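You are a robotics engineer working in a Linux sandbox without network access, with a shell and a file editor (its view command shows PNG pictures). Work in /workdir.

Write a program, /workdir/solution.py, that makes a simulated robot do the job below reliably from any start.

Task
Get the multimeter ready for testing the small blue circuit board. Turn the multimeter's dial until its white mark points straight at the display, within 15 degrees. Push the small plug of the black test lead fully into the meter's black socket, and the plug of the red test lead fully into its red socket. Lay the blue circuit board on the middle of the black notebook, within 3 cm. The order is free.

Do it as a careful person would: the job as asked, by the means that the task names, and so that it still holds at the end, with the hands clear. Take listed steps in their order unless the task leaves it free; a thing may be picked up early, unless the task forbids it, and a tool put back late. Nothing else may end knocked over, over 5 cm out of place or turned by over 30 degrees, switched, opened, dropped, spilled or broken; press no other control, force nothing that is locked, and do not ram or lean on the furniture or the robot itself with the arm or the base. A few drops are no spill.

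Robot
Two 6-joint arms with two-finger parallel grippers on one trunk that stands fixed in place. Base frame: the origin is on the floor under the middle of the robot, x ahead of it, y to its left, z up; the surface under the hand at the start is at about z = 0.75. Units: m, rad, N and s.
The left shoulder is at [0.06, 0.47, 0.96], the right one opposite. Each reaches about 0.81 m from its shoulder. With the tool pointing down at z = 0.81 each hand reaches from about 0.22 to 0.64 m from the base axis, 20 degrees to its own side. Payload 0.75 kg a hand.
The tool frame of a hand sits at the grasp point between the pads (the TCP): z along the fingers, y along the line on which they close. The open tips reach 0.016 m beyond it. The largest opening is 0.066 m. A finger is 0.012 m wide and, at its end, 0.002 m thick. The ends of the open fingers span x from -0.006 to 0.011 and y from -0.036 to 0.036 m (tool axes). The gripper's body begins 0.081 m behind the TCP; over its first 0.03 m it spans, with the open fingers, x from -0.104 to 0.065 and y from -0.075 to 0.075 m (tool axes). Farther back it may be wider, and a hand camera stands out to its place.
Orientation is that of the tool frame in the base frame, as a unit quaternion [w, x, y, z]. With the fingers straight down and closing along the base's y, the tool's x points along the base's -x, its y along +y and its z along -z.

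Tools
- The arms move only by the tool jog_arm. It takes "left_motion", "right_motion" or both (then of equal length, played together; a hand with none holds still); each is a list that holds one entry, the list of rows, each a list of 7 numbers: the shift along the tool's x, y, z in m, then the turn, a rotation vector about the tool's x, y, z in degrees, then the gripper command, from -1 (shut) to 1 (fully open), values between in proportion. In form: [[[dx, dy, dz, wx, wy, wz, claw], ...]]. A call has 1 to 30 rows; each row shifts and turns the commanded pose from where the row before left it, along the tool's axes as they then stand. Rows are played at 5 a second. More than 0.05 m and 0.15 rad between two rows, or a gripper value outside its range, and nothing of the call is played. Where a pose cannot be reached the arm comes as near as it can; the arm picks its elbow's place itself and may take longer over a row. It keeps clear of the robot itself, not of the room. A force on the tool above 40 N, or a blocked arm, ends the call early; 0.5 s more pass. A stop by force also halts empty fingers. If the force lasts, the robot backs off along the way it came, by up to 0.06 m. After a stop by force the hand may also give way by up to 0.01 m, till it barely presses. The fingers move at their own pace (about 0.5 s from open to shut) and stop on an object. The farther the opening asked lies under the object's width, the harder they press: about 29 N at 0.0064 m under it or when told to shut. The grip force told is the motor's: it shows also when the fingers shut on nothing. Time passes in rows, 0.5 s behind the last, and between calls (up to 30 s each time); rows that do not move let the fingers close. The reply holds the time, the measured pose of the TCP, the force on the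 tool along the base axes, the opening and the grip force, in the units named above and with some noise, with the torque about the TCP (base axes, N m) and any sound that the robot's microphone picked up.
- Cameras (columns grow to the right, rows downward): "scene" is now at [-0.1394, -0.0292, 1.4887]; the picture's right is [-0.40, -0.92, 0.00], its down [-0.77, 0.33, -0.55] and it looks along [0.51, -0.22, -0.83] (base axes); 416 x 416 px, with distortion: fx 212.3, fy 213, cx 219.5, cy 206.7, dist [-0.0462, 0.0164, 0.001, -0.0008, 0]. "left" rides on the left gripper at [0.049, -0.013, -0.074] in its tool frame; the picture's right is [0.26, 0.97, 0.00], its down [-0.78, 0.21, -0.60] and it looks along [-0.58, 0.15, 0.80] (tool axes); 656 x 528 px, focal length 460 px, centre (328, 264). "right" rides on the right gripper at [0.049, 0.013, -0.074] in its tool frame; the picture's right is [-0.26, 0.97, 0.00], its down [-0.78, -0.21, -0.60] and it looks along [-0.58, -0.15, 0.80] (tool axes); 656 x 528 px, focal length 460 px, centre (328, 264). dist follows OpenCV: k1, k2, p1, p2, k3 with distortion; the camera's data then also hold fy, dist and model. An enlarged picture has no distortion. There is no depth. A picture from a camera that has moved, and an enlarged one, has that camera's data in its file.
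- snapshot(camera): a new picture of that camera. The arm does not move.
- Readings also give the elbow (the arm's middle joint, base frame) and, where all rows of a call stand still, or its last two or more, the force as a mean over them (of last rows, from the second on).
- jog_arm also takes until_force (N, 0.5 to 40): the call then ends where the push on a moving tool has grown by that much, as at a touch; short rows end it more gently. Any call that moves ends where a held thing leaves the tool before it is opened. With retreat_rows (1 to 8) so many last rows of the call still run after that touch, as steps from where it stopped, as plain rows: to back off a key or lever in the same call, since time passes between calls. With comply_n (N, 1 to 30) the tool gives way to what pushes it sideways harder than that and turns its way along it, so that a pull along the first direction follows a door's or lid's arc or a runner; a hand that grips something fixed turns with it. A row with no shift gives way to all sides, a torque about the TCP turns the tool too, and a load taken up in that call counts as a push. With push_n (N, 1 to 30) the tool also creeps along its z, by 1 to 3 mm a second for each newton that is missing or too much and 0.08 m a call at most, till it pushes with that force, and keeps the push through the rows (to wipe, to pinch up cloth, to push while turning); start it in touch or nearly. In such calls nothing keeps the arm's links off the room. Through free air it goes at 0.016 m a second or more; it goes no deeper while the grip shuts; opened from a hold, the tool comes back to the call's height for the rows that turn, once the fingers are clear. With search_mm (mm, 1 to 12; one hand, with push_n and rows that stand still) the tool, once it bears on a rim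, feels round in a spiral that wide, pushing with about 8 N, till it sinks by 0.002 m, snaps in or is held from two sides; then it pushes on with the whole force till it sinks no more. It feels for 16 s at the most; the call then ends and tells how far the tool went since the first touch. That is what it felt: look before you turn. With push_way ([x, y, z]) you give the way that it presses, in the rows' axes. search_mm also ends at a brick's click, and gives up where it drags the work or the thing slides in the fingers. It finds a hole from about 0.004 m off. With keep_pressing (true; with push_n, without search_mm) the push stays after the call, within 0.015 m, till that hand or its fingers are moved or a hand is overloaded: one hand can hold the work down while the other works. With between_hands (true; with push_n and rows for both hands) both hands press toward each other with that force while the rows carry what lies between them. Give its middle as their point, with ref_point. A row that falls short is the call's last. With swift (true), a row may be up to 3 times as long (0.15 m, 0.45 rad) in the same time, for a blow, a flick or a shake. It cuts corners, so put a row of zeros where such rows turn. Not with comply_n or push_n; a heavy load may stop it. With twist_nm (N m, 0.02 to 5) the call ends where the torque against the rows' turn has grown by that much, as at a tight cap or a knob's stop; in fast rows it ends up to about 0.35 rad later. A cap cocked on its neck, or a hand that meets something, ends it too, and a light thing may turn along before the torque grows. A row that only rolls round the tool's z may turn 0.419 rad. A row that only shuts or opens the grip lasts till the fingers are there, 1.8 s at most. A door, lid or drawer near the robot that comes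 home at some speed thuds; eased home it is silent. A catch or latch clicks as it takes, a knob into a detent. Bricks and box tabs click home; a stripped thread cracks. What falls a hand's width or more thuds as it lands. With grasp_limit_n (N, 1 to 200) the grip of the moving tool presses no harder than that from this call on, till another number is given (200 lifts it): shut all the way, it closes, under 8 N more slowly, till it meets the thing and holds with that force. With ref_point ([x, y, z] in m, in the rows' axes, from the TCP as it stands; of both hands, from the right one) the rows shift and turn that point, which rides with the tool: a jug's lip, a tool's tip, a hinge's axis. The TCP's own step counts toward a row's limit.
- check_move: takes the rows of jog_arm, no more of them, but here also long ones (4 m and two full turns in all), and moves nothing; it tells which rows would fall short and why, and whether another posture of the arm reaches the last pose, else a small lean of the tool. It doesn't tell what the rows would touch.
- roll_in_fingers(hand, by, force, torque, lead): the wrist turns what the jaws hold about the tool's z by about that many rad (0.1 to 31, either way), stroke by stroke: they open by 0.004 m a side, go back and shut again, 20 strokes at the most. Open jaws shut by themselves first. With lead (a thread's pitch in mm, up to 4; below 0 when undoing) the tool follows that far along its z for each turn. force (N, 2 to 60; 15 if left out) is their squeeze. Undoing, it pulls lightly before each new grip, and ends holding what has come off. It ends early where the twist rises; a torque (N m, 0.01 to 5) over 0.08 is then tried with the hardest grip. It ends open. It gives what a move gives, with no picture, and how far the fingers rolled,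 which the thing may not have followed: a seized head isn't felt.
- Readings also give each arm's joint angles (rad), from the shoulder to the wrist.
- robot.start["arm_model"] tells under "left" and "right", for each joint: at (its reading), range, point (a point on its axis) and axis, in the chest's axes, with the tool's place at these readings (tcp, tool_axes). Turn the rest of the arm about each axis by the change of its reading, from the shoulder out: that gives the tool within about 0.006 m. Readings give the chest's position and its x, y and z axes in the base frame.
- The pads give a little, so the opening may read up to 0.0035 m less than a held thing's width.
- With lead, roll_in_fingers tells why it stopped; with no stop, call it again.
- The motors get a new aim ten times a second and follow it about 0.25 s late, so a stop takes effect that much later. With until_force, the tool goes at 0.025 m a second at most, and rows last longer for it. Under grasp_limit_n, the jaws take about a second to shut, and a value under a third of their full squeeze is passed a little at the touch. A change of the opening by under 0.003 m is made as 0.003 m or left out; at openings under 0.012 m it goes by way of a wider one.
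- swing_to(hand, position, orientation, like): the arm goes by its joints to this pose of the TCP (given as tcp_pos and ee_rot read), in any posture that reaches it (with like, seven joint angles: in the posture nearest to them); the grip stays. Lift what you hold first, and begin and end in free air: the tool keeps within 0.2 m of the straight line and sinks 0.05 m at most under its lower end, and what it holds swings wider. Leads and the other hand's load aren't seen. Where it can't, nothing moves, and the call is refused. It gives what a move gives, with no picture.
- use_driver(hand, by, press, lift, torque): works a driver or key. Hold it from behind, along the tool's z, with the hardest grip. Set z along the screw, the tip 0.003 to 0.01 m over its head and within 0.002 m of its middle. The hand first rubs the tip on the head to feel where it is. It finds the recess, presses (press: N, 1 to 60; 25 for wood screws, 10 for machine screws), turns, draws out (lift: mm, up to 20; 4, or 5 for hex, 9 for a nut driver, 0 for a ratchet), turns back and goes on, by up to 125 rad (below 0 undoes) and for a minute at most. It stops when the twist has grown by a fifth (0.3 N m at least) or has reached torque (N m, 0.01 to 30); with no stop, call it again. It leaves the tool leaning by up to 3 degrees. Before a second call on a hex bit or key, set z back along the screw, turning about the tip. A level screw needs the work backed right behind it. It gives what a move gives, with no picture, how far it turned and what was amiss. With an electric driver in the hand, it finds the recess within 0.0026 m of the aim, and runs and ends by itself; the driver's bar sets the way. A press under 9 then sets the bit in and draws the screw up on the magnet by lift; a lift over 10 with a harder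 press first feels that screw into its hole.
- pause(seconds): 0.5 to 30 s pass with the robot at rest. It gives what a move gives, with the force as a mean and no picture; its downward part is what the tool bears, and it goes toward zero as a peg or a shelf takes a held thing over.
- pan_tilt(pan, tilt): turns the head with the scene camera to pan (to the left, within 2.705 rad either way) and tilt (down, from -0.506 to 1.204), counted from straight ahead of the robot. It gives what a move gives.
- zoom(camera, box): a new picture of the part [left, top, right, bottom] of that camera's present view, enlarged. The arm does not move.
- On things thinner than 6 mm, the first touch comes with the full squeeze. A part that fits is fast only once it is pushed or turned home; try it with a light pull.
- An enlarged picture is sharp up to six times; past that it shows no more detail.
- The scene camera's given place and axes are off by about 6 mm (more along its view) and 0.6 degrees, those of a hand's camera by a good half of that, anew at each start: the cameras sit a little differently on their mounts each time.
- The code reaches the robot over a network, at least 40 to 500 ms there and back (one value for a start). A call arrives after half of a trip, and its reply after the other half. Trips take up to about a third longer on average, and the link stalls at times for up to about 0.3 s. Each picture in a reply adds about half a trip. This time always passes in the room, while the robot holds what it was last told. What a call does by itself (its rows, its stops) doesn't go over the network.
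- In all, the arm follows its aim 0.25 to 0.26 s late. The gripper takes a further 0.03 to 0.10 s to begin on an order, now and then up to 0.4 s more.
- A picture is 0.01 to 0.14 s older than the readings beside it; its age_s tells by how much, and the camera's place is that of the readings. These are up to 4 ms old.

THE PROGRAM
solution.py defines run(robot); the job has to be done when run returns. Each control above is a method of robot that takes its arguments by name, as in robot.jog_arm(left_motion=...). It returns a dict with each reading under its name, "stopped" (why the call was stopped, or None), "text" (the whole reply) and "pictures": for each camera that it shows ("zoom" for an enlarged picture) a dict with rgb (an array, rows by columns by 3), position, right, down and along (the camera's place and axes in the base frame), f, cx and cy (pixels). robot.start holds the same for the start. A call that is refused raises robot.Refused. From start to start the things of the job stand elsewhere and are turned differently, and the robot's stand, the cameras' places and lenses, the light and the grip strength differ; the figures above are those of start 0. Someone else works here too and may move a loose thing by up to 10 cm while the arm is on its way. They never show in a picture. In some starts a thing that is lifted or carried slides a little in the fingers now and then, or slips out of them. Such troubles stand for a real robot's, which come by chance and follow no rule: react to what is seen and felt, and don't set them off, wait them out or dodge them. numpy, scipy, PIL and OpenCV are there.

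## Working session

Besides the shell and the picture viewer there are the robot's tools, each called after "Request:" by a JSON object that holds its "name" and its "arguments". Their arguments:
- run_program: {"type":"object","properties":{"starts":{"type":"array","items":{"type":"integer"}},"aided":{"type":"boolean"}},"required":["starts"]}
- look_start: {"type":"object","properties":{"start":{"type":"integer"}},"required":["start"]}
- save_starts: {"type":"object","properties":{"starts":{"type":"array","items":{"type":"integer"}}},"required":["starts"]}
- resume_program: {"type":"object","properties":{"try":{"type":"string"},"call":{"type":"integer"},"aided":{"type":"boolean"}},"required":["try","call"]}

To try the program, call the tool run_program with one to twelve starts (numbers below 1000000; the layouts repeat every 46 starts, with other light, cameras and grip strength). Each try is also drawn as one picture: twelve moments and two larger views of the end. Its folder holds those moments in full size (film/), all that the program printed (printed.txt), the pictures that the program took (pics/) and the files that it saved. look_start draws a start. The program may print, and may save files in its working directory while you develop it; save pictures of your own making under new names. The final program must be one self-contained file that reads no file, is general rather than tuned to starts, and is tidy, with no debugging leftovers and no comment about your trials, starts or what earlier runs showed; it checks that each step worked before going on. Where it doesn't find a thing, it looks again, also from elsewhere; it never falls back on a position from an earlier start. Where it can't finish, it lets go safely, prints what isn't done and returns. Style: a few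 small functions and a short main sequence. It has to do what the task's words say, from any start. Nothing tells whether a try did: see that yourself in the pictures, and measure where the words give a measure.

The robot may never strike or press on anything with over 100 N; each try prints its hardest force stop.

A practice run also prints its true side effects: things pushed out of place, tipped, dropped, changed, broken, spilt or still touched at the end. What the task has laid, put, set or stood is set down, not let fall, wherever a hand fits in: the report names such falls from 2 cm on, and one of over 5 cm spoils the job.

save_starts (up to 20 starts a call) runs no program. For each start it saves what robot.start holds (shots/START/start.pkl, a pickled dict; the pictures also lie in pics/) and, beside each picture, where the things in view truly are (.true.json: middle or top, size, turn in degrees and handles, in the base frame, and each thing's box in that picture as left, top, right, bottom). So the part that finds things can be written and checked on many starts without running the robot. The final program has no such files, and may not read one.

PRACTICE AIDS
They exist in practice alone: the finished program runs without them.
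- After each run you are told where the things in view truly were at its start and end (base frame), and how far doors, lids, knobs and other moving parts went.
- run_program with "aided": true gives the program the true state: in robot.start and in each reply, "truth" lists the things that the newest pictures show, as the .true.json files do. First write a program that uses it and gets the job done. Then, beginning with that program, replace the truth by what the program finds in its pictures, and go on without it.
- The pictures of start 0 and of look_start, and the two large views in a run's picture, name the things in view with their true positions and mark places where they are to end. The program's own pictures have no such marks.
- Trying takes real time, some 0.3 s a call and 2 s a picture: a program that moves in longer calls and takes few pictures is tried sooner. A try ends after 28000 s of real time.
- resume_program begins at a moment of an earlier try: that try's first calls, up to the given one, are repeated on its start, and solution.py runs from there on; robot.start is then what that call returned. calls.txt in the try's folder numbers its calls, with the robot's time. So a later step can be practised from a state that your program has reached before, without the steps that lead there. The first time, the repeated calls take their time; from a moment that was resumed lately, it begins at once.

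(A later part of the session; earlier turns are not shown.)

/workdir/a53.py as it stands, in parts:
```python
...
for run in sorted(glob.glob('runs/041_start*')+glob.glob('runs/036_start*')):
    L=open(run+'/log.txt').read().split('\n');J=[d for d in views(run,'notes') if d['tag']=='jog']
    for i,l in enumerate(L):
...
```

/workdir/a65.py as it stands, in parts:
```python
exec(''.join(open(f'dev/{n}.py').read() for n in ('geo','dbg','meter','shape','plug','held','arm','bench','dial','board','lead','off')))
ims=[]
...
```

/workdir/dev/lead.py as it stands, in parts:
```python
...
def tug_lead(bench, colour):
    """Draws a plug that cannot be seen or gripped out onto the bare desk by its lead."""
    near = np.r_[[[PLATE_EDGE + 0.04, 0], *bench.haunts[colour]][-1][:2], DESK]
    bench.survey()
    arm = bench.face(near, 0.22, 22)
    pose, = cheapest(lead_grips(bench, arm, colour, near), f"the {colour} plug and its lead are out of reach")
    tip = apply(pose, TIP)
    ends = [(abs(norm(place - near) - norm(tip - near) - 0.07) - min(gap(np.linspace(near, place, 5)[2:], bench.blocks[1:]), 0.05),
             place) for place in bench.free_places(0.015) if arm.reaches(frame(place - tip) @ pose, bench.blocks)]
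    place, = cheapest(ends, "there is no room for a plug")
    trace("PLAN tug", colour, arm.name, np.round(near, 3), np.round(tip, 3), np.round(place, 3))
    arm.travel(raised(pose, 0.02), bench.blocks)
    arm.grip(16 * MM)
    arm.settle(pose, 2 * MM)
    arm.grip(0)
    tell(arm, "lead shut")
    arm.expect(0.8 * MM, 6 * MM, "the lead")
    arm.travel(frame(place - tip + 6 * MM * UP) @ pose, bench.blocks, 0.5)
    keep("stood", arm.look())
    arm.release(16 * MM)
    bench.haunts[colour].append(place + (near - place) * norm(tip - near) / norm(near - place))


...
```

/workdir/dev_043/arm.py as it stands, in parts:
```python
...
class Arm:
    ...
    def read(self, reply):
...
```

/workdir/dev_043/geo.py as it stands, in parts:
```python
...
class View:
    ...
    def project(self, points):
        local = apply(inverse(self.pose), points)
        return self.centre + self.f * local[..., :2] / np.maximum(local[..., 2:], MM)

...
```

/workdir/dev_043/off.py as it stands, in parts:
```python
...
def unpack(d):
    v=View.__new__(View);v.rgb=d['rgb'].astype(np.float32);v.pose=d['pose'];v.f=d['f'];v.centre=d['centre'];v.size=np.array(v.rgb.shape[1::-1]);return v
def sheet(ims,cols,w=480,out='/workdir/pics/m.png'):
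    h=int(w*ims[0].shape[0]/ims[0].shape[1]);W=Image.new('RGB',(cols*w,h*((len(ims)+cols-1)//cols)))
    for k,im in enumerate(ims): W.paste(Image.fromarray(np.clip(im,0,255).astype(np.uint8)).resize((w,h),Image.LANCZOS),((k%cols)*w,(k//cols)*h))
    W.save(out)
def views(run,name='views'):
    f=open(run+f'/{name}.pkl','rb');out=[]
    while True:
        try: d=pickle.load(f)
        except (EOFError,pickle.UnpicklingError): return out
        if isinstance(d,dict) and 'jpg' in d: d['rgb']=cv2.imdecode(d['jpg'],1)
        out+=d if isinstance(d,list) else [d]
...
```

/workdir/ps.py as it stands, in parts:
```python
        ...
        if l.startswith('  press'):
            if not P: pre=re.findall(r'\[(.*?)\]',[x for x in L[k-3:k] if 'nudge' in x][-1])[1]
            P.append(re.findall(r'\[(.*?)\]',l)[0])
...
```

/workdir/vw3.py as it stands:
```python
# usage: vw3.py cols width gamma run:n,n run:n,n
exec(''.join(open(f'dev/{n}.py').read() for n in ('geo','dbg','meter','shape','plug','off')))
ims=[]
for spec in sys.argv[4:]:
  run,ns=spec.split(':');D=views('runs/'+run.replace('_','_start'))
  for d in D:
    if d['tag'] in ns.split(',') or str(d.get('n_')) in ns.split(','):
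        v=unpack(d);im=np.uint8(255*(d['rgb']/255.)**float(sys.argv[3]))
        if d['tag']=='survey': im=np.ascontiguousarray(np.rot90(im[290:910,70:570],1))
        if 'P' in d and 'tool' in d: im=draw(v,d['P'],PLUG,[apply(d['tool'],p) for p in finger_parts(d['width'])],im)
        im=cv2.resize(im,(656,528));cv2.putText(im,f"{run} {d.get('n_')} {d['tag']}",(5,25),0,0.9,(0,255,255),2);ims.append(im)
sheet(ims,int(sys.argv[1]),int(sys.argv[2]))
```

View /workdir/runs/044_start54/film.png

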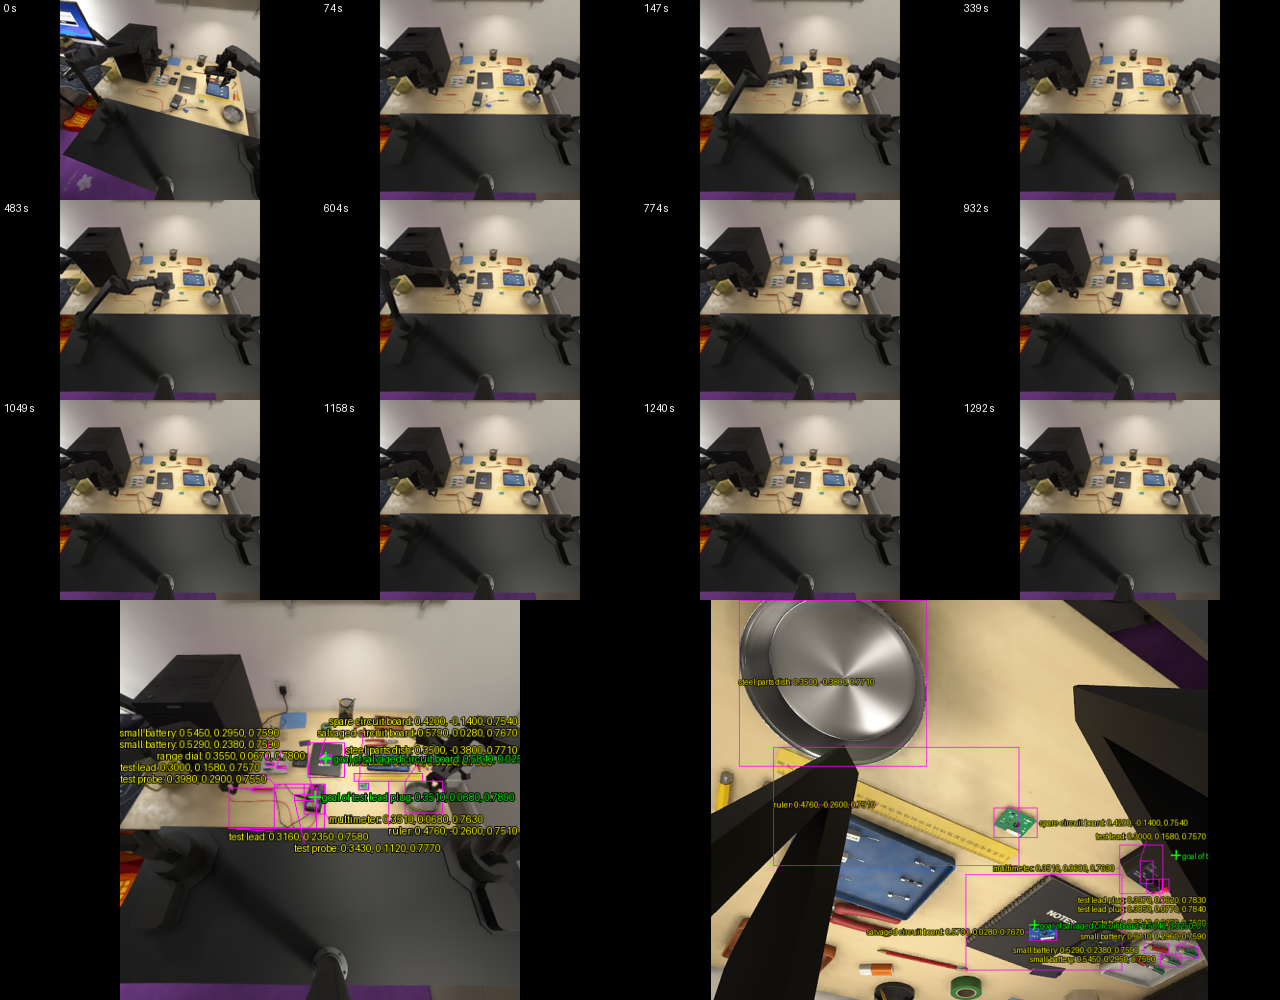

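```bash
cd /workdir; cat dev/off.py; cat > vl.py <<'E'
exec(''.join(open(f'dev/{n}.py').read() for n in ('geo','dbg','meter','shape','plug','off')))
import re
ims=[]
for spec in sys.argv[1:]:
  run,ns=spec.split(':');path='runs/'+run.replace('_','_start');D=views(path);L=open(path+'/log.txt').read().split('\n')
  for d in D:
    if str(d.get('n_')) in ns.split(','):
        v=unpack(d);im=np.uint8(255*(d['rgb']/255.)**0.7).copy()
        i=L.index(f"keep {d['n_']} {d['tag']}")
        if L[i+1].startswith('PLAN tug'):
            ps=[np.array(s.split(),float) for s in re.findall(r'\[(.*?)\]',L[i+1])]
            for p,c in zip(ps,[(0,255,0),(255,0,255),(0,0,255)]): cv2.circle(im,np.int32(v.project(p)),6,c,2)
        cv2.putText(im,f"{run} {d.get('n_')} {d['tag']}",(5,25),0,0.9,(0,255,255),2);ims.append(im)
sheet(ims,3,520)
E
python3 vl.py 044_54:37,41,49,53,57,62; grep -n "PLAN\|TROUBLE\|lead shut\|DROPPED\|keep.*lead\|keep.*stood" runs/044_start68/log.txt | cut -c1-180 | head -70
```

```text
import pickle,glob,json,sys,time
from PIL import Image
np.set_printoptions(suppress=True,linewidth=200,precision=4)
def load(path):
    j=json.load(open(path+'.json'));j['rgb']=np.array(Image.open(path+'.png').convert('RGB'));j['position']=np.array(j['position']);return View(j)
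def unpack(d):
    v=View.__new__(View);v.rgb=d['rgb'].astype(np.float32);v.pose=d['pose'];v.f=d['f'];v.centre=d['centre'];v.size=np.array(v.rgb.shape[1::-1]);return v
def sheet(ims,cols,w=480,out='/workdir/pics/m.png'):
    h=int(w*ims[0].shape[0]/ims[0].shape[1]);W=Image.new('RGB',(cols*w,h*((len(ims)+cols-1)//cols)))
    for k,im in enumerate(ims): W.paste(Image.fromarray(np.clip(im,0,255).astype(np.uint8)).resize((w,h),Image.LANCZOS),((k%cols)*w,(k//cols)*h))
    W.save(out)
def views(run,name='views'):
    f=open(run+f'/{name}.pkl','rb');out=[]
    while True:
        try: d=pickle.load(f)
        except (EOFError,pickle.UnpicklingError): return out
        if isinstance(d,dict) and 'jpg' in d: d['rgb']=cv2.imdecode(d['jpg'],1)
        out+=d if isinstance(d,list) else [d]
class Fake:
    def __init__(s,n=1): s.start=pickle.load(open(f'/workdir/shots/{n}/start.pkl','rb'))
65:PLAN leads 116 0.016 False
66:PLAN board right 0.044 0.044 [ 349.4 -105.6  767.5] yaw -110.0 z [ 0.089  0.243 -0.966] [608.8 -78.  780.3] yaw -144.5 z [ 0.523  0.374 -0.766]
103:PLAN red 0.28 left flip 0 tilt 12 swing -15
121:DROPPED red [ 2. -5. 30.]
122:TROUBLE dropped
156:PLAN red 1.02 left flip 0 tilt 22 swing 0
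215:PLAN black 0.0 right flip 0 tilt 12 swing None
235:keep 52 stood
237:keep 53 stood
241:PLAN black 1.35 left flip 0 tilt 12 swing 90
256:DROPPED black [ -0. -22.  35.]
257:TROUBLE dropped
298:keep 66 lead
299:PLAN tug black left [0.317 0.105 0.75 ] [0.273 0.066 0.75 ] [ 0.29 -0.02  0.75]
303:lead shut None [270.   65.3 764.9] yaw 10.2 z [-0.026  0.007 -1.   ] [-2.5  3.2  3.2] [-0.19, -0.21, -0.06] 0.0 21.3 []
304:TROUBLE the lead is not in the fingers
317:keep 70 lead
318:PLAN tug black left [0.32  0.111 0.75 ] [0.269 0.076 0.75 ] [ 0.31 -0.02  0.75]
322:lead shut None [267.2  76.3 765.7] yaw 6.8 z [-0.02  -0.001 -1.   ] [ 3.1 -2.1  7.6] [0.13, -0.18, -0.09] 0.0011 29.1 []
324:keep 71 stood
484:keep 96 lead
485:PLAN tug black left [0.315 0.042 0.75 ] [0.331 0.029 0.75 ] [ 0.35 -0.04  0.75]
492:lead shut None [332.   31.8 763. ] yaw -128.2 z [-0.035  0.002 -0.999] [ 4.3 -8.4 -1.3] [0.17, 0.15, 0.07] 0.0 20.5 []
493:TROUBLE the lead is not in the fingers
536:keep 106 lead
537:PLAN tug black left [0.35  0.045 0.75 ] [0.31  0.034 0.75 ] [ 0.31 -0.06  0.75]
541:lead shut None [309.9  36.1 765.6] yaw -110.7 z [-0.038  0.    -0.999] [ 7.  -9.   2.9] [0.03, 0.06, -0.01] 0.0 20.9 []
542:TROUBLE the lead is not in the fingers
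555:keep 110 lead
556:PLAN tug black left [0.334 0.051 0.75 ] [0.301 0.033 0.75 ] [ 0.27 -0.04  0.75]
560:lead shut None [298.5  35.4 763.4] yaw -105.3 z [-0.049  0.008 -0.999] [ 3.  -4.8  1.6] [0.19, 0.05, -0.07] 0.0 21.9 []
561:TROUBLE the lead is not in the fingers
574:keep 114 lead
575:PLAN tug black left [0.319 0.058 0.75 ] [ 0.377 -0.012  0.752] [ 0.43 -0.04  0.75]
582:lead shut None [366.1 -10.1 762.9] yaw -0.7 z [ 0.284 -0.012 -0.959] [  8.4 -14.    3.5] [0.41, 0.17, 0.17] 0.0 22.2 []
583:TROUBLE the lead is not in the fingers
609:keep 122 lead
610:PLAN tug black left [0.318 0.046 0.75 ] [0.281 0.036 0.75 ] [ 0.29 -0.06  0.75]
614:lead shut None [281.8  37.5 765.6] yaw -113.1 z [-0.039 -0.002 -0.999] [ 2.8 -1.1  8.9] [0.08, 0.09, 0.04] 0.0 20.2 []
615:TROUBLE the lead is not in the fingers
722:keep 138 lead
723:PLAN tug black left [0.318 0.046 0.75 ] [0.277 0.045 0.75 ] [ 0.29 -0.06  0.75]
730:lead shut None [270.3  44.2 763.8] yaw 30.6 z [-0.065  0.021 -0.998] [ 3.4 -1.7  6.6] [-0.1, -0.12, 0.01] 0.0011 28.9 []
732:keep 139 stood
783:PLAN black 0.2 right flip 192 tilt 0 swing LYING
800:TROUBLE there is no room for a plug
812:PLAN black 0.15 right flip 348 tilt 0 swing LYING
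828:TROUBLE there is no room for a plug
841:PLAN black 0.17 right flip 348 tilt 0 swing LYING
852:TROUBLE the black plug is not where it was seen
863:PLAN black 0.09 right flip 348 tilt 0 swing LYING
878:TROUBLE there is no room for a plug
889:PLAN black 0.1 right flip 348 tilt 0 swing LYING
900:TROUBLE the black plug is not where it was seen
910:PLAN black 0.07 right flip 348 tilt 0 swing LYING
926:TROUBLE there is no room for a plug
```

View /workdir/pics/m.png

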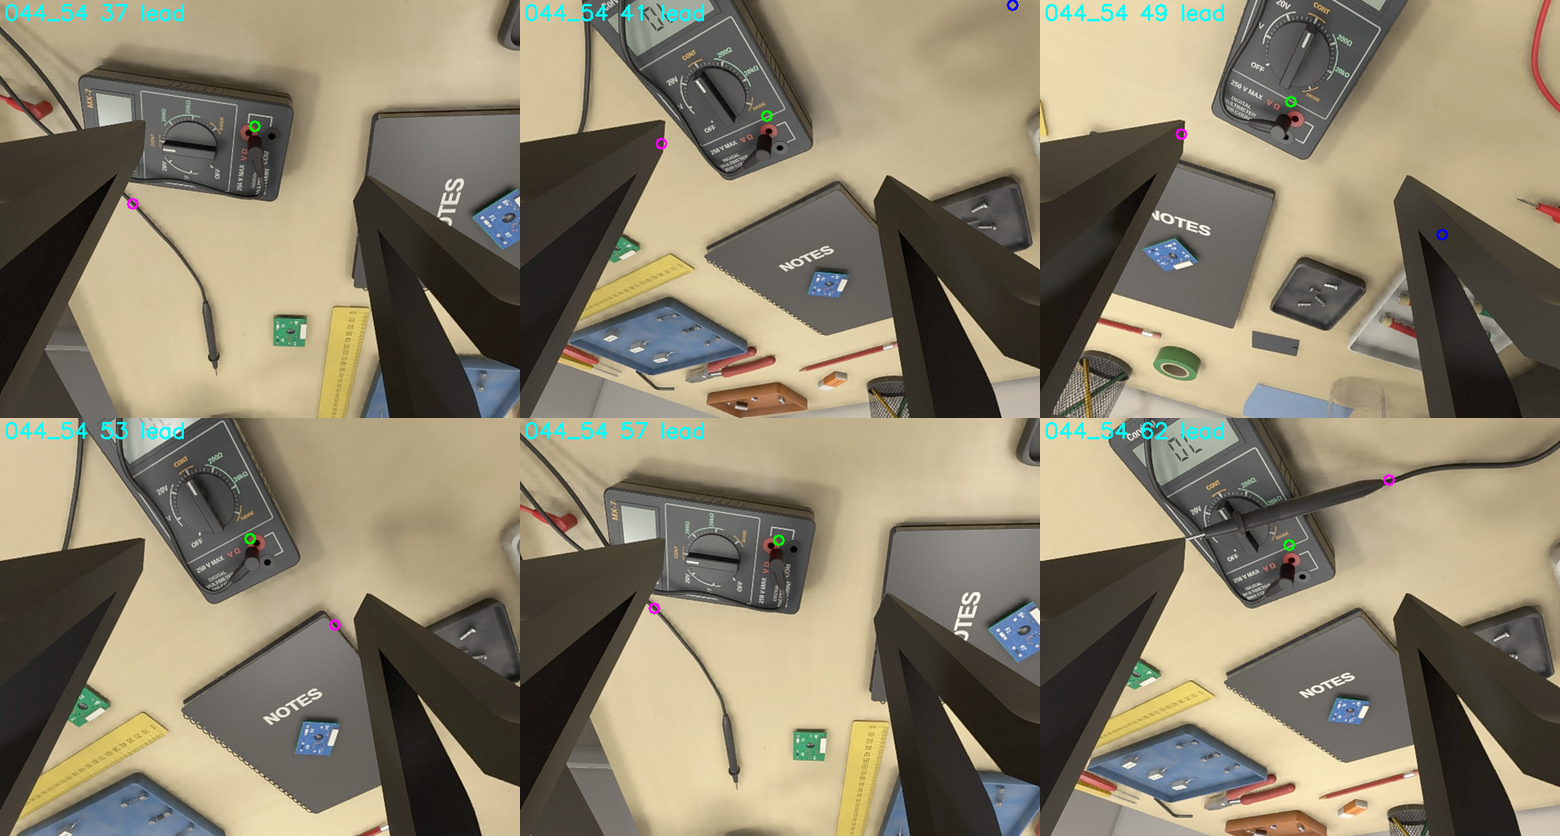

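```bash
cd /workdir; sed -n 146,200p runs/044_start54/log.txt | cut -c1-170; echo; sed -n 256,300p runs/044_start68/log.txt | cut -c1-170; python3 vw3.py 4 400 0.6 044_54:31,32,33,34,39,43 044_68:59,60,61,62,63,64
```

```text
  travel left 0.81 [396.7  72.4 825.6] yaw 111.2 z [ 0.076 -0.195 -0.978]
DROPPED black [ 14. -44.  29.]
TROUBLE dropped
   glide [-1.9  0.8  3. ] [ -2.4 -36.2  12.3   2.2  10.4   0.9]
  travel left 0.81 [ 250.  320. 1000.] yaw 135.0 z [ 0. -0. -1.]
keep 30 survey
meter 0.62 [364.   66.3 776. ] yaw 80.0 z [0. 0. 1.] [(array([0.46, 0.38]), array([0.89, 0.58]))]
  travel left 0.81 [399.4  89.  857.8] yaw 74.9 z [-0.056  0.067 -0.996]
see plug black 0.77 [393.9  57.6 751.5] yaw -68.5 z [0.002 0.374 0.927] -8
see plug black 0.68 [392.9  57.5 751.7] yaw -54.7 z [0.11  0.376 0.92 ] -18
see plug black 0.64 [408.8  82.4 757.8] yaw 161.9 z [0.31  0.941 0.138] 82
keep 31 plug
  travel left 0.81 [ 250.  320. 1000.] yaw 135.0 z [ 0. -0. -1.]
  travel right 0.81 [380.1 -12.2 815.6] yaw 124.8 z [ 0.101  0.141 -0.985]
see plug black 0.07 [400.5  13.7 750. ] yaw 160.7 z [-0.065  0.274  0.959] 14
see plug black 0.08 [405.   12.2 752.6] yaw 156.0 z [-0.429  0.395  0.813] 11
see plug black 0.15 [397.    7.6 756.8] yaw 170.5 z [0.156 0.986 0.066] 86
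keep 32 plug
  travel right 0.81 [ 250. -320. 1000.] yaw -135.0 z [ 0.  0. -1.]
keep 33 survey
guess 0.56 [ 349.7 -178.3  750. ] yaw -100.0 z [0. 0. 1.]
  travel right 0.81 [ 345.6 -176.   815.8] yaw -134.8 z [-0.061 -0.062 -0.996]
see plug black 0.56 [ 337.2 -175.6  748.6] yaw 94.5 z [-0.026 -0.101  0.995] -2
see plug black 0.6 [ 343.  -175.6  749.8] yaw 101.1 z [-0.392 -0.102  0.914] -24
see plug black 0.43 [ 327.8 -159.   752.8] yaw 92.2 z [0.915 0.036 0.402] 66
keep 34 plug
guess 0.54 [ 348.  -116.3  750. ] yaw 100.0 z [0. 0. 1.]
guess 0.52 [ 337.2 -316.7  750. ] yaw 180.0 z [0. 0. 1.]
  travel right 0.81 [ 250. -320. 1000.] yaw -135.0 z [ 0.  0. -1.]
  travel left 0.81 [403.   75.9 841.1] yaw 75.5 z [-0.057  0.066 -0.996]
see plug black 1.07 [394.5  76.  777.5] yaw -76.8 z [ 0.065 -0.085  0.994] -3
see plug black 0.67 [406.4  41.1 778.4] yaw 74.5 z [-0.026  0.439  0.898] -8
see plug black 0.47 [381.7  54.6 779.1] yaw 175.6 z [-0.02  -0.888  0.46 ] -62
keep 35 plug
  travel left 0.81 [ 250.  320. 1000.] yaw 135.0 z [ 0. -0. -1.]
keep 36 survey
  travel left 0.81 [399.1 102.9 881.6] yaw 75.2 z [-0.056  0.066 -0.996]
keep 37 lead
PLAN tug black left [0.394 0.076 0.75 ] [0.3  0.01 0.75] [0.31 0.24 0.75]
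  travel left 0.81 [302.    7.7 786. ] yaw 124.1 z [ 0. -0. -1.]
   glide [ 9.1 -5.1  4.3] [ 11.6 -13.7  54.3  13.4   8.8 -14.7]
   nudge [-9.1  5.1 -4.3] [-0.2 -1.5  0. ] [ 11.6 -13.5  53.1   9.2  16.   -0.5]
lead shut None [302.    6.4 765.7] yaw 125.3 z [-0.03   0.001 -1.   ] [-0.3  2.4  3.7] [-0.1, -0.1, 0.01] 0.0 25.5 []
TROUBLE the lead is not in the fingers
   glide [ 7.4 -6.5  6.9] [  6.9 -49.1  38.4   9.9  21.2  -9.2]
  travel left 0.81 [ 250.  320. 1000.] yaw 135.0 z [ 0. -0. -1.]
keep 38 survey
meter 0.62 [364.   66.3 776. ] yaw 80.0 z [0. 0. 1.] [(array([0.46, 0.38]), array([0.89, 0.58]))]
  travel left 0.81 [379.2  87.5 838.3] yaw 130.3 z [ 0.112 -0.132 -0.985]
see plug black 1.33 [392.9  74.6 775.8] yaw -77.3 z [ 0.063 -0.072  0.995] -3
keep 39 plug
  travel left 0.81 [ 250.  320. 1000.] yaw 135.0 z [ 0. -0. -1.]
keep 40 survey
  travel left 0.81 [348.  109.7 871.7] yaw 130.1 z [ 0.112 -0.133 -0.985]
keep 41 lead

DROPPED black [ -0. -22.  35.]
TROUBLE dropped
   glide [-0.6 -0.9  6.9] [ -8.2 -19.5  -2.   20.6  13.8 -39. ]
  travel left 0.81 [ 250.  320. 1000.] yaw 135.0 z [ 0. -0. -1.]
  travel right 0.81 [ 250. -320. 1000.] yaw -135.0 z [ 0.  0. -1.]
keep 58 survey
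meter 0.62 [351.  108.1 776. ] yaw -100.0 z [0. 0. 1.] [(array([0.47, 0.33]), array([0.9 , 0.58]))]
  travel left 0.81 [349.1 109.4 857.2] yaw 70.3 z [-0.206  0.273 -0.94 ]
see plug black 0.7 [308.8 104.2 751.4] yaw -99.7 z [-0.124  0.083  0.989] 8
see plug black 0.63 [312.3 102.7 751.7] yaw -100.6 z [-0.46   0.187  0.868] 29
see plug black 0.57 [333.6 106.4 755.1] yaw 81.4 z [-0.959  0.161  0.234] -76
keep 59 plug
  travel left 0.81 [ 250.  320. 1000.] yaw 135.0 z [ 0. -0. -1.]
  travel right 0.81 [317.1 -77.  816. ] yaw -67.7 z [-0.047 -0.073 -0.996]
see plug black 0.01 [293.6 -52.9 750.3] yaw -168.4 z [-0.04  -0.018  0.999] -1
see plug black 0.02 [291.5 -46.5 752.7] yaw -170.9 z [ 0.135 -0.572  0.809] -36
see plug black 0.02 [ 304.6 -103.1  754.2] yaw -132.4 z [-0.665  0.643  0.38 ] 68
keep 60 plug
  travel right 0.81 [ 295.4 -171.7  816. ] yaw -72.7 z [-0.053 -0.069 -0.996]
see plug black 0.04 [ 314.8 -141.1  750.6] yaw 139.0 z [ 0.132 -0.037  0.991] 3
see plug black 0.2 [ 315.  -144.9  759.5] yaw 154.9 z [0.158 0.819 0.551] 54
see plug black 0.04 [ 316.6 -129.8  755. ] yaw 18.0 z [ 0.272 -0.911  0.312] 72
keep 61 plug
  travel right 0.81 [ 250. -320. 1000.] yaw -135.0 z [ 0.  0. -1.]
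keep 62 survey
guess 0.57 [402.3  73.8 750. ] yaw -20.0 z [0. 0. 1.]
guess 0.56 [ 391.4 -230.7  750. ] yaw -100.0 z [0. 0. 1.]
  travel right 0.81 [ 391.8 -234.3  816. ] yaw -89.1 z [-0.071 -0.051 -0.996]
see plug black 0.51 [ 388.1 -209.7  749.2] yaw -94.5 z [ 0.013 -0.041  0.999] -1
see plug black 0.47 [ 392.8 -224.9  751.2] yaw 99.7 z [-0.334 -0.212  0.918] -21
see plug black 0.39 [ 377.3 -208.9  755.3] yaw 80.3 z [ 0.963 -0.158  0.218] 77
keep 63 plug
guess 0.55 [416.1 131.9 750. ] yaw -20.0 z [0. 0. 1.]
  travel right 0.81 [ 250. -320. 1000.] yaw -135.0 z [ 0.  0. -1.]
  travel left 0.81 [314.9 105.4 841.1] yaw 69.5 z [-0.049  0.072 -0.996]
see plug black 0.97 [317.2 104.6 775.8] yaw -99.1 z [0.094 0.295 0.951] -3
see plug black 0.82 [317.2 104.  775.7] yaw 71.1 z [0.092 0.33  0.939] -1
see plug black 0.62 [330.7 123.5 779.1] yaw -10.0 z [-0.182 -0.939  0.293] 73
keep 64 plug
  travel left 0.81 [ 250.  320. 1000.] yaw 135.0 z [ 0. -0. -1.]
keep 65 survey
  travel left 0.81 [323.4 130.  881.6] yaw 70.0 z [-0.05   0.071 -0.996]
keep 66 lead
PLAN tug black left [0.317 0.105 0.75 ] [0.273 0.066 0.75 ] [ 0.29 -0.02  0.75]
  travel left 0.81 [270.4  65.1 786. ] yaw 8.9 z [-0. -0. -1.]
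```

View /workdir/pics/m.png

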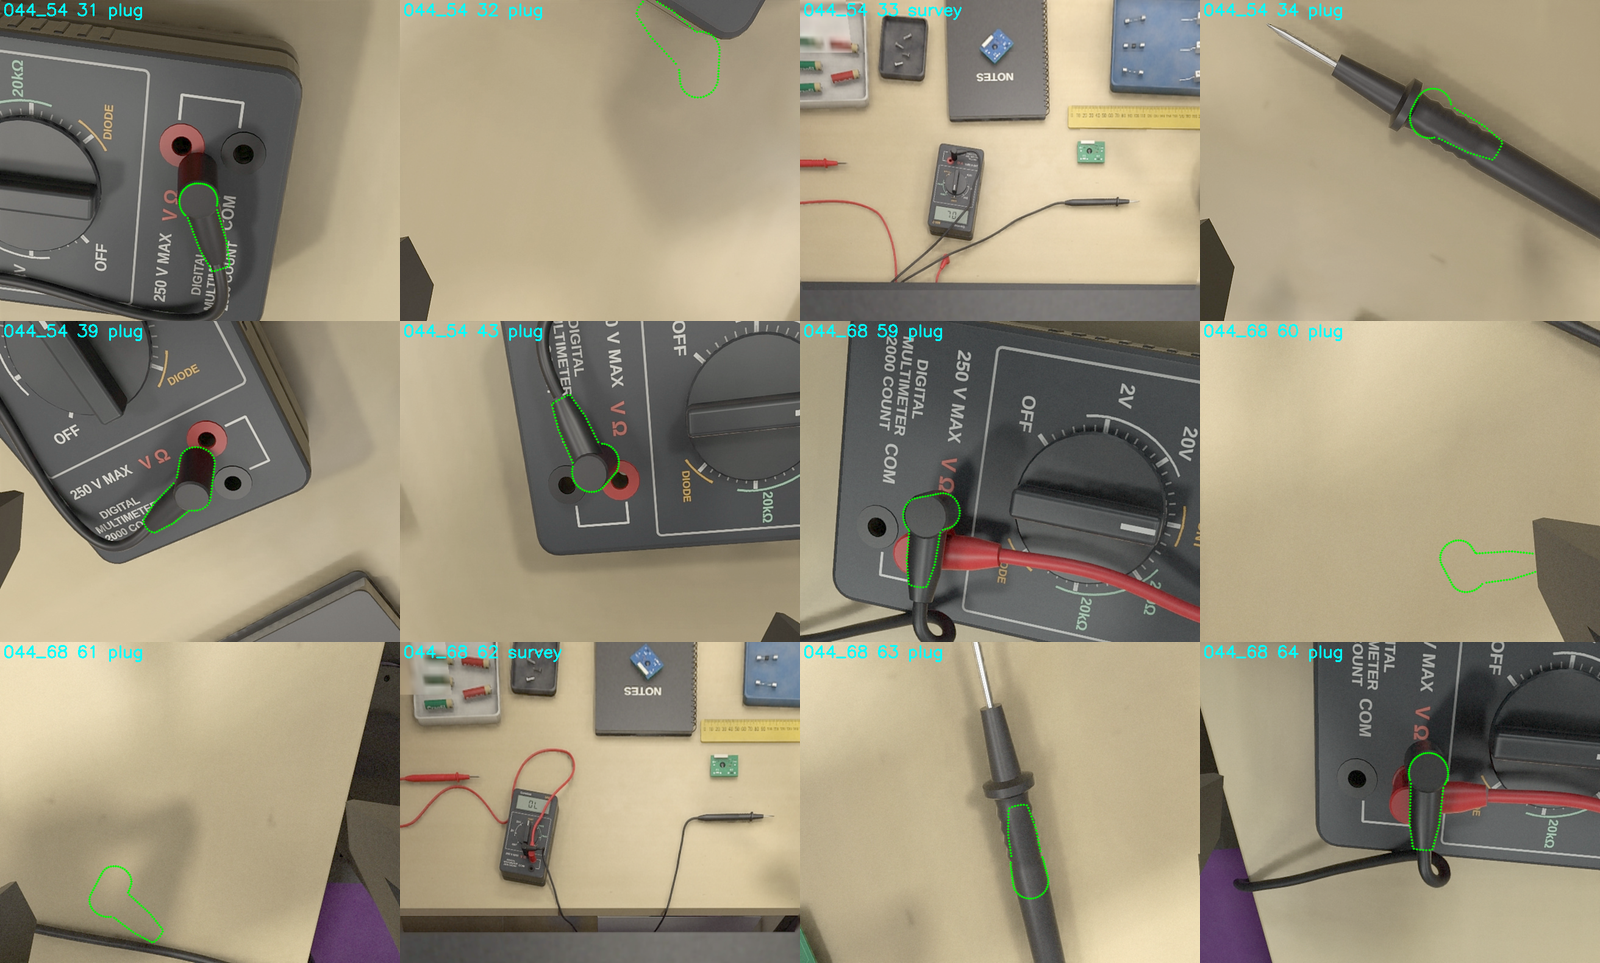

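```bash
cd /workdir; sed -n 776,800p runs/044_start68/log.txt | cut -c1-200; echo; grep -n "PLAN\|TROUBLE\|shut\|DROPPED\|see held\|STOP\|PUSH\|HEARD" runs/044_start56/log.txt | cut -c1-200 | head -60; tail -5 runs/044_start56/log.txt | cut -c1-200; diff <(sed -n '/^def stopovers/,/^def see_plug/p' runs/042_start0/solution.py) <(sed -n '/^def stopovers/,/^def see_plug/p' dev/lead.py)
```

```text
guess 0.63 [400.9  65.  750. ] yaw 0.0 z [0. 0. 1.]
guess 0.59 [321.4 -40.  750. ] yaw -160.0 z [0. 0. 1.]
  travel right 0.81 [317.2 -31.3 815.3] yaw -176.4 z [-0.045 -0.074 -0.996]
see plug black 0.45 [317.  -40.4 749.4] yaw -160.8 z [-0.129  0.183  0.974] 12
see plug black 0.59 [314.2 -30.6 754.1] yaw -169.2 z [ 0.191 -0.783  0.591] -54
see plug black 1.47 [321.1 -29.8 757.1] yaw -170.7 z [ 0.166 -0.986  0.016] -89
keep 148 plug
PLAN black 0.2 right flip 192 tilt 0 swing LYING
  travel right 0.81 [315.3 -41.9 805.3] yaw -170.7 z [-0.042 -0.007 -0.999]
see plug black 1.27 [320.9 -31.4 755.4] yaw -170.2 z [ 0.169 -0.986 -0.009] -91
keep 149 plug
   glide [-3.1  6.9 -8.9] [-12.2 -28.1  48.1 -59.5 107.2  42.2]
   nudge [ 3.1 -6.9  8.9] [-1.2 -2.7 -9.3] [-11.6 -45.2  44.6 -59.8 115.6  39.6]
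   nudge [1.2 2.7 9.3] [-2.  -4.3 -9.4] [-10.3 -51.6  42.9 -60.3 114.   42. ]
   nudge [2.  4.3 9.4] [-2.2 -4.4 -9.4] [-10.  -52.5  42.6 -59.3 109.8  41.4]
   nudge [2.2 4.4 9.4] [-2.4 -4.5 -9.7] [ -8.8 -52.   40.3 -61.2 107.7  48.2]
see plug black 1.87 [320.9 -31.4 755.3] yaw -169.8 z [ 0.176 -0.984 -0.002] -90
keep 150 plug
   glide [-1.1 11.4  1.7] [ -9.6 -45.7  45.6 -66.5 106.9  49.5]
   nudge [  1.1 -11.4  -1.7] [-2.3  6.1 -7.3] [-18.5 -18.6  64.3 -71.  116.2  38.3]
   nudge [ 2.3 -6.1  7.3] [ 1.  -7.5 -6.4] [-13.1 -44.7  54.9 -61.4 113.7  40.6]
   nudge [-1.   7.5  6.4] [-0.7 -6.8 -6.7] [ -7.5 -55.6  48.2 -60.9 107.4  46.5]
   nudge [0.7 6.8 6.7] [-1.6 -2.7 -6.9] [ -7.6 -54.7  47.6 -60.8 107.5  48.2]
plug shut None [312.  -45.6 763.3] yaw -168.4 z [-0.034 -0.051 -0.998] [ 7.7 12.1  0. ] [-0.33, 0.11, 0.05] 0.0059 29.0 []
TROUBLE there is no room for a plug

34:dial shut None [441.9 -18.4 796.1] yaw -87.2 z [ 0.183  0.212 -0.96 ] [1.  1.9 5.6] [-0.24, 0.45, -0.01] 0.006 31.2 []
35:HEARD ['heard: click, click']
49:PLAN leads 121 0.02 False
50:PLAN board right 0.054 0.015 [ 371.4 -152.9  767.5] yaw -128.0 z [ 0.159  0.204 -0.966] [651.8 -90.5 780.3] yaw -147.3 z [ 0.541  0.347 -0.766]
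60:board shut None [ 372.8 -153.4  766.6] yaw -127.6 z [ 0.162  0.205 -0.965] [-7.2 -8.5  6.4] [0.03, 0.02, -0.07] 0.0408 31.0 []
109:PLAN black 1.67 right flip 0 tilt 32 swing 60
118:plug shut None [347.5   4.9 778.1] yaw -52.2 z [-0.318  0.42  -0.85 ] [-11.6 -13.5   6.5] [0.1, -0.1, -0.14] 0.0 24.7 []
119:TROUBLE the plug is not in the fingers
127:PLAN black 1.48 right flip 0 tilt 32 swing 60
137:plug shut None [344.7   8.2 776. ] yaw -52.8 z [-0.279  0.388 -0.878] [ 1.9 -0.1  3.8] [-0.28, 0.25, 0.2] 0.0 22.9 []
138:TROUBLE the plug is not in the fingers
146:PLAN black 1.68 right flip 0 tilt 32 swing 60
156:plug shut None [344.9  18.9 774.8] yaw -45.6 z [-0.223  0.228 -0.948] [2.6 2.2 6.1] [-0.33, 0.18, 0.16] 0.0078 30.9 []
157:see held 1.6 [-0.6 -0.5  0.2 -3.5  0.5  1.8] 0.0078
160:STOP right [6.5 9.5 1.1] 0.062 stopped in row 13 (right hand): the held thing left the tool; the commanded pose is now the measured one
161:TROUBLE the right arm was stopped: stopped in row 13 (right hand): the held thing left the tool; the commanded pose is now the measured one
189:PLAN black 0.99 left flip 180 tilt 12 swing None
204:plug shut None [387.2  37.4 773.1] yaw 132.3 z [ 0.267 -0.307 -0.913] [ 1.3 -0.9 -1.2] [-0.23, -0.1, 0.0] 0.0076 30.4 []
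205:see held 1.58 [ 0.2  0.4  0.4  0.7 -0.4  0.1] 0.0076
207:STOPOVER [290. -40. 750.] yaw 90.0 z [0. 0. 1.]
220:PLAN black 1.63 right flip 0 tilt 32 swing 60
230:plug shut None [306.5 -51.7 773.6] yaw -95.4 z [ 0.049  0.531 -0.846] [-6.6 -8.5  6.1] [0.04, -0.06, -0.11] 0.0076 30.7 []
231:see held 1.73 [-1.8  0.4  0.2  0.2  4.7  0.3] 0.0076
234:see held 1.57 [-0.1 -0.   0.  -0.2  0.3  6. ] 0.0076
240:see held 1.26 [ 0.2 -0.  -0.1 -0.6  0.1  6.2] 0.0076
247:see held 1.26 [ 0.3 -0.1 -0.1 -0.7 -0.1  1.6] 0.0076
260:HEARD ['heard: snap']
262:PUSH right 0.076 10 True
263:see held 1.28 [ 1.1  0.1 -0.2  0.2 -0.8 -6.7] 0.0076
287:PLAN red 0.0 left flip 0 tilt 12 swing None
297:plug shut None [279.9  77.8 774.4] yaw 19.8 z [-0.212 -0.071 -0.975] [ 2.  -2.2  6.8] [0.26, 0.12, -0.04] 0.0076 31.1 []
298:see held 1.04 [ 2.4 -0.2  0.1 -0.3  0.1 -8.3] 0.0076
300:STOPOVER [410. 120. 750.] yaw -150.0 z [0. 0. 1.]
313:PLAN red 1.03 left flip 180 tilt 32 swing -30
322:plug shut None [397.8 114.9 773.1] yaw -148.3 z [ 0.451  0.277 -0.849] [-3.1  3.5  4.3] [-0.07, 0.08, 0.08] 0.0076 30.9 []
323:see held 0.83 [ -0.    0.4   0.2   0.5   0.1 -11.8] 0.0076
326:DROPPED red [ -9. -31.  46.]
327:TROUBLE dropped
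374:PLAN red 2.42 left flip 180 tilt 32 swing -30
379:TROUBLE the red plug is not where it was seen
393:TROUBLE the red plug and its lead are out of reach
505:TROUBLE a place is out of both cameras' reach
626:TROUBLE a place is out of both cameras' reach
635:PLAN red 2.37 left flip 180 tilt 32 swing -30
see plug red 0.51 [498.7 -31.8 781.2] yaw 120.8 z [-0.817 -0.483  0.316] -72
keep 125 plug
PLAN red 2.37 left flip 180 tilt 32 swing -30
  travel right 0.81 [ 250. -320. 1000.] yaw -135.0 z [ 0.  0. -1.]
  travel left 0.81 [472.8 -26.8 830.7] yaw 153.0 z [ 0.424 -0.216 -0.88 ]
5c5
<     stance = frame(0.04 * UP) @ turn("x", 0.2 * roll_of(plug)) if lies(plug) else np.eye(4)
---
>     stance = frame(0.04 * UP) @ turn("x", roll_of(plug) - 72 * np.sign(roll_of(plug))) if lies(plug) else np.eye(4)
```

```bash
cd /workdir; diff <(sed -n '/^AWAY/,/^def attempt/p' runs/042_start0/solution.py) dev/lead.py | grep '^<' | cut -c1-200; grep -l LYING runs/04[0-3]*/log.txt runs/03[5-9]*/log.txt
```

```text
<     stance = frame(0.04 * UP) @ turn("x", 0.2 * roll_of(plug)) if lies(plug) else np.eye(4)
<     """Looks from near by at wherever the plug may be, till it sees it standing, leaning or lying."""
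<             if score > 0.85 and gap(apply(plug, NECK), bench.blocks[1:]) > 0:
<     raise Trouble(f"the {colour} plug was not found")
< def pick_plug(bench, arm, colour, plug, grip):
<     """Takes the plug and lifts it; gives its pose in the fingers."""
<     keep("lying", arm.look(apply(arm.pose, TIP), 2)) if lies(plug) else 0  # dbg
<     keep("lying", arm.look(apply(arm.pose, TIP), 2)) if lies(plug) else 0  # dbg
<     arm.rise(0.025)
<     return held if lies(plug) else see_held(arm, held)
<     plug = find_plug(bench, colour)[:3, 3]
<     return norm(plug - apply(bench.meter, SOCKETS[colour])) - 4 * max(PLATE_EDGE + 0.06 - plug[0], 0)
< def plug_in(bench, colour):
<     """True where the plug is seen in its socket; else takes it there, or stands it at a better place."""
<     if colour in bench.seated and plug_is_in(bench, colour):
<         return True
<     seen = find_plug(bench, colour)
<     bench.seated.pop(colour, None)
<     held = pick_plug(bench, arm, colour, seen, grip)
<     return False
< 
< 
< import pickle
< from PIL import Image
< np.set_printoptions(suppress=True,linewidth=200)
< N=[0]
< LOG=[]
< def trace(*w):
<     LOG.append(' '.join(str(x) for x in w));open('log.txt','a').write(LOG[-1]+'\n')
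< def save(img,tag):
<     N[0]+=1;Image.fromarray(np.clip(img,0,255).astype(np.uint8)).save(f'd{N[0]:02d}_{tag}.png')
< TRUTH=[None]
< def spy(r):
<     TRUTH[0]=r.get('truth');return r
< def keep(tag,v,**k):
<     N[0]+=1;trace('keep',N[0],tag)
<     jpg=cv2.imencode('.jpg',np.clip(v.rgb,0,255).astype(np.uint8),[cv2.IMWRITE_JPEG_QUALITY,96,cv2.IMWRITE_JPEG_SAMPLING_FACTOR,cv2.IMWRITE_JPEG_SAMPLING_FACTOR_444])[1]
<     pickle.dump(dict(tag=tag,n_=N[0],jpg=jpg,pose=v.pose,f=v.f,centre=v.centre,truth=TRUTH[0],**k),open('views.pkl','ab'))
< def note(tag,**k):
<     pickle.dump(dict(tag=tag,n_=N[0],truth=None if tag=='jog' else TRUTH[0],**k),open('notes.pkl','ab'))
< def truth(r,name):
<     return [t for t in r['truth'] if t['name']==name]
< def tell(a,tag):
<     r=a.reply
<     trace(tag,r['stopped'],show(a.pose),a.force,r[a.name+'_ft_torque'],r[a.name+'_width'],r[a.name+'_gripper_force'],[l for l in r['text'].split('\n') if not l.startswith(('left','right','chest','he
< def checkpoint(tag,bench,**k):
<     arms=[{n:v for n,v in a.__dict__.items() if n not in('robot','reply','lens')}|{'lensd':a.lens.__dict__} for a in bench.arms]
<     pickle.dump((arms,{n:v for n,v in bench.__dict__.items() if n not in('robot','arms','pattern')},bench.pattern.__dict__,k),open(f'ck_{tag}.pkl','wb'));trace('checkpoint',tag,[a.reply.get('clock')
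< def restore(robot,path):
<     st,b,f,k=pickle.load(open(path,'rb'));bench=Bench.__new__(Bench);bench.__dict__.update(b);bench.robot=robot;bench.arms=[]
<     bench.pattern=Face.__new__(Face);bench.pattern.__dict__=f
<     for s in st:
<         a=Arm.__new__(Arm);a.lens=View.__new__(View);a.lens.__dict__=s.pop('lensd');a.__dict__.update(s);a.robot=robot;a.read(robot.start);bench.arms.append(a)
<     return bench,k
< def attempt(bench, step, *details):
runs/040_start12/log.txt
runs/040_start3/log.txt
runs/040_start7/log.txt
runs/041_start17/log.txt
runs/036_start17/log.txt
runs/037_start8/log.txt
runs/038_start2/log.txt
runs/039_start7/log.txt
```

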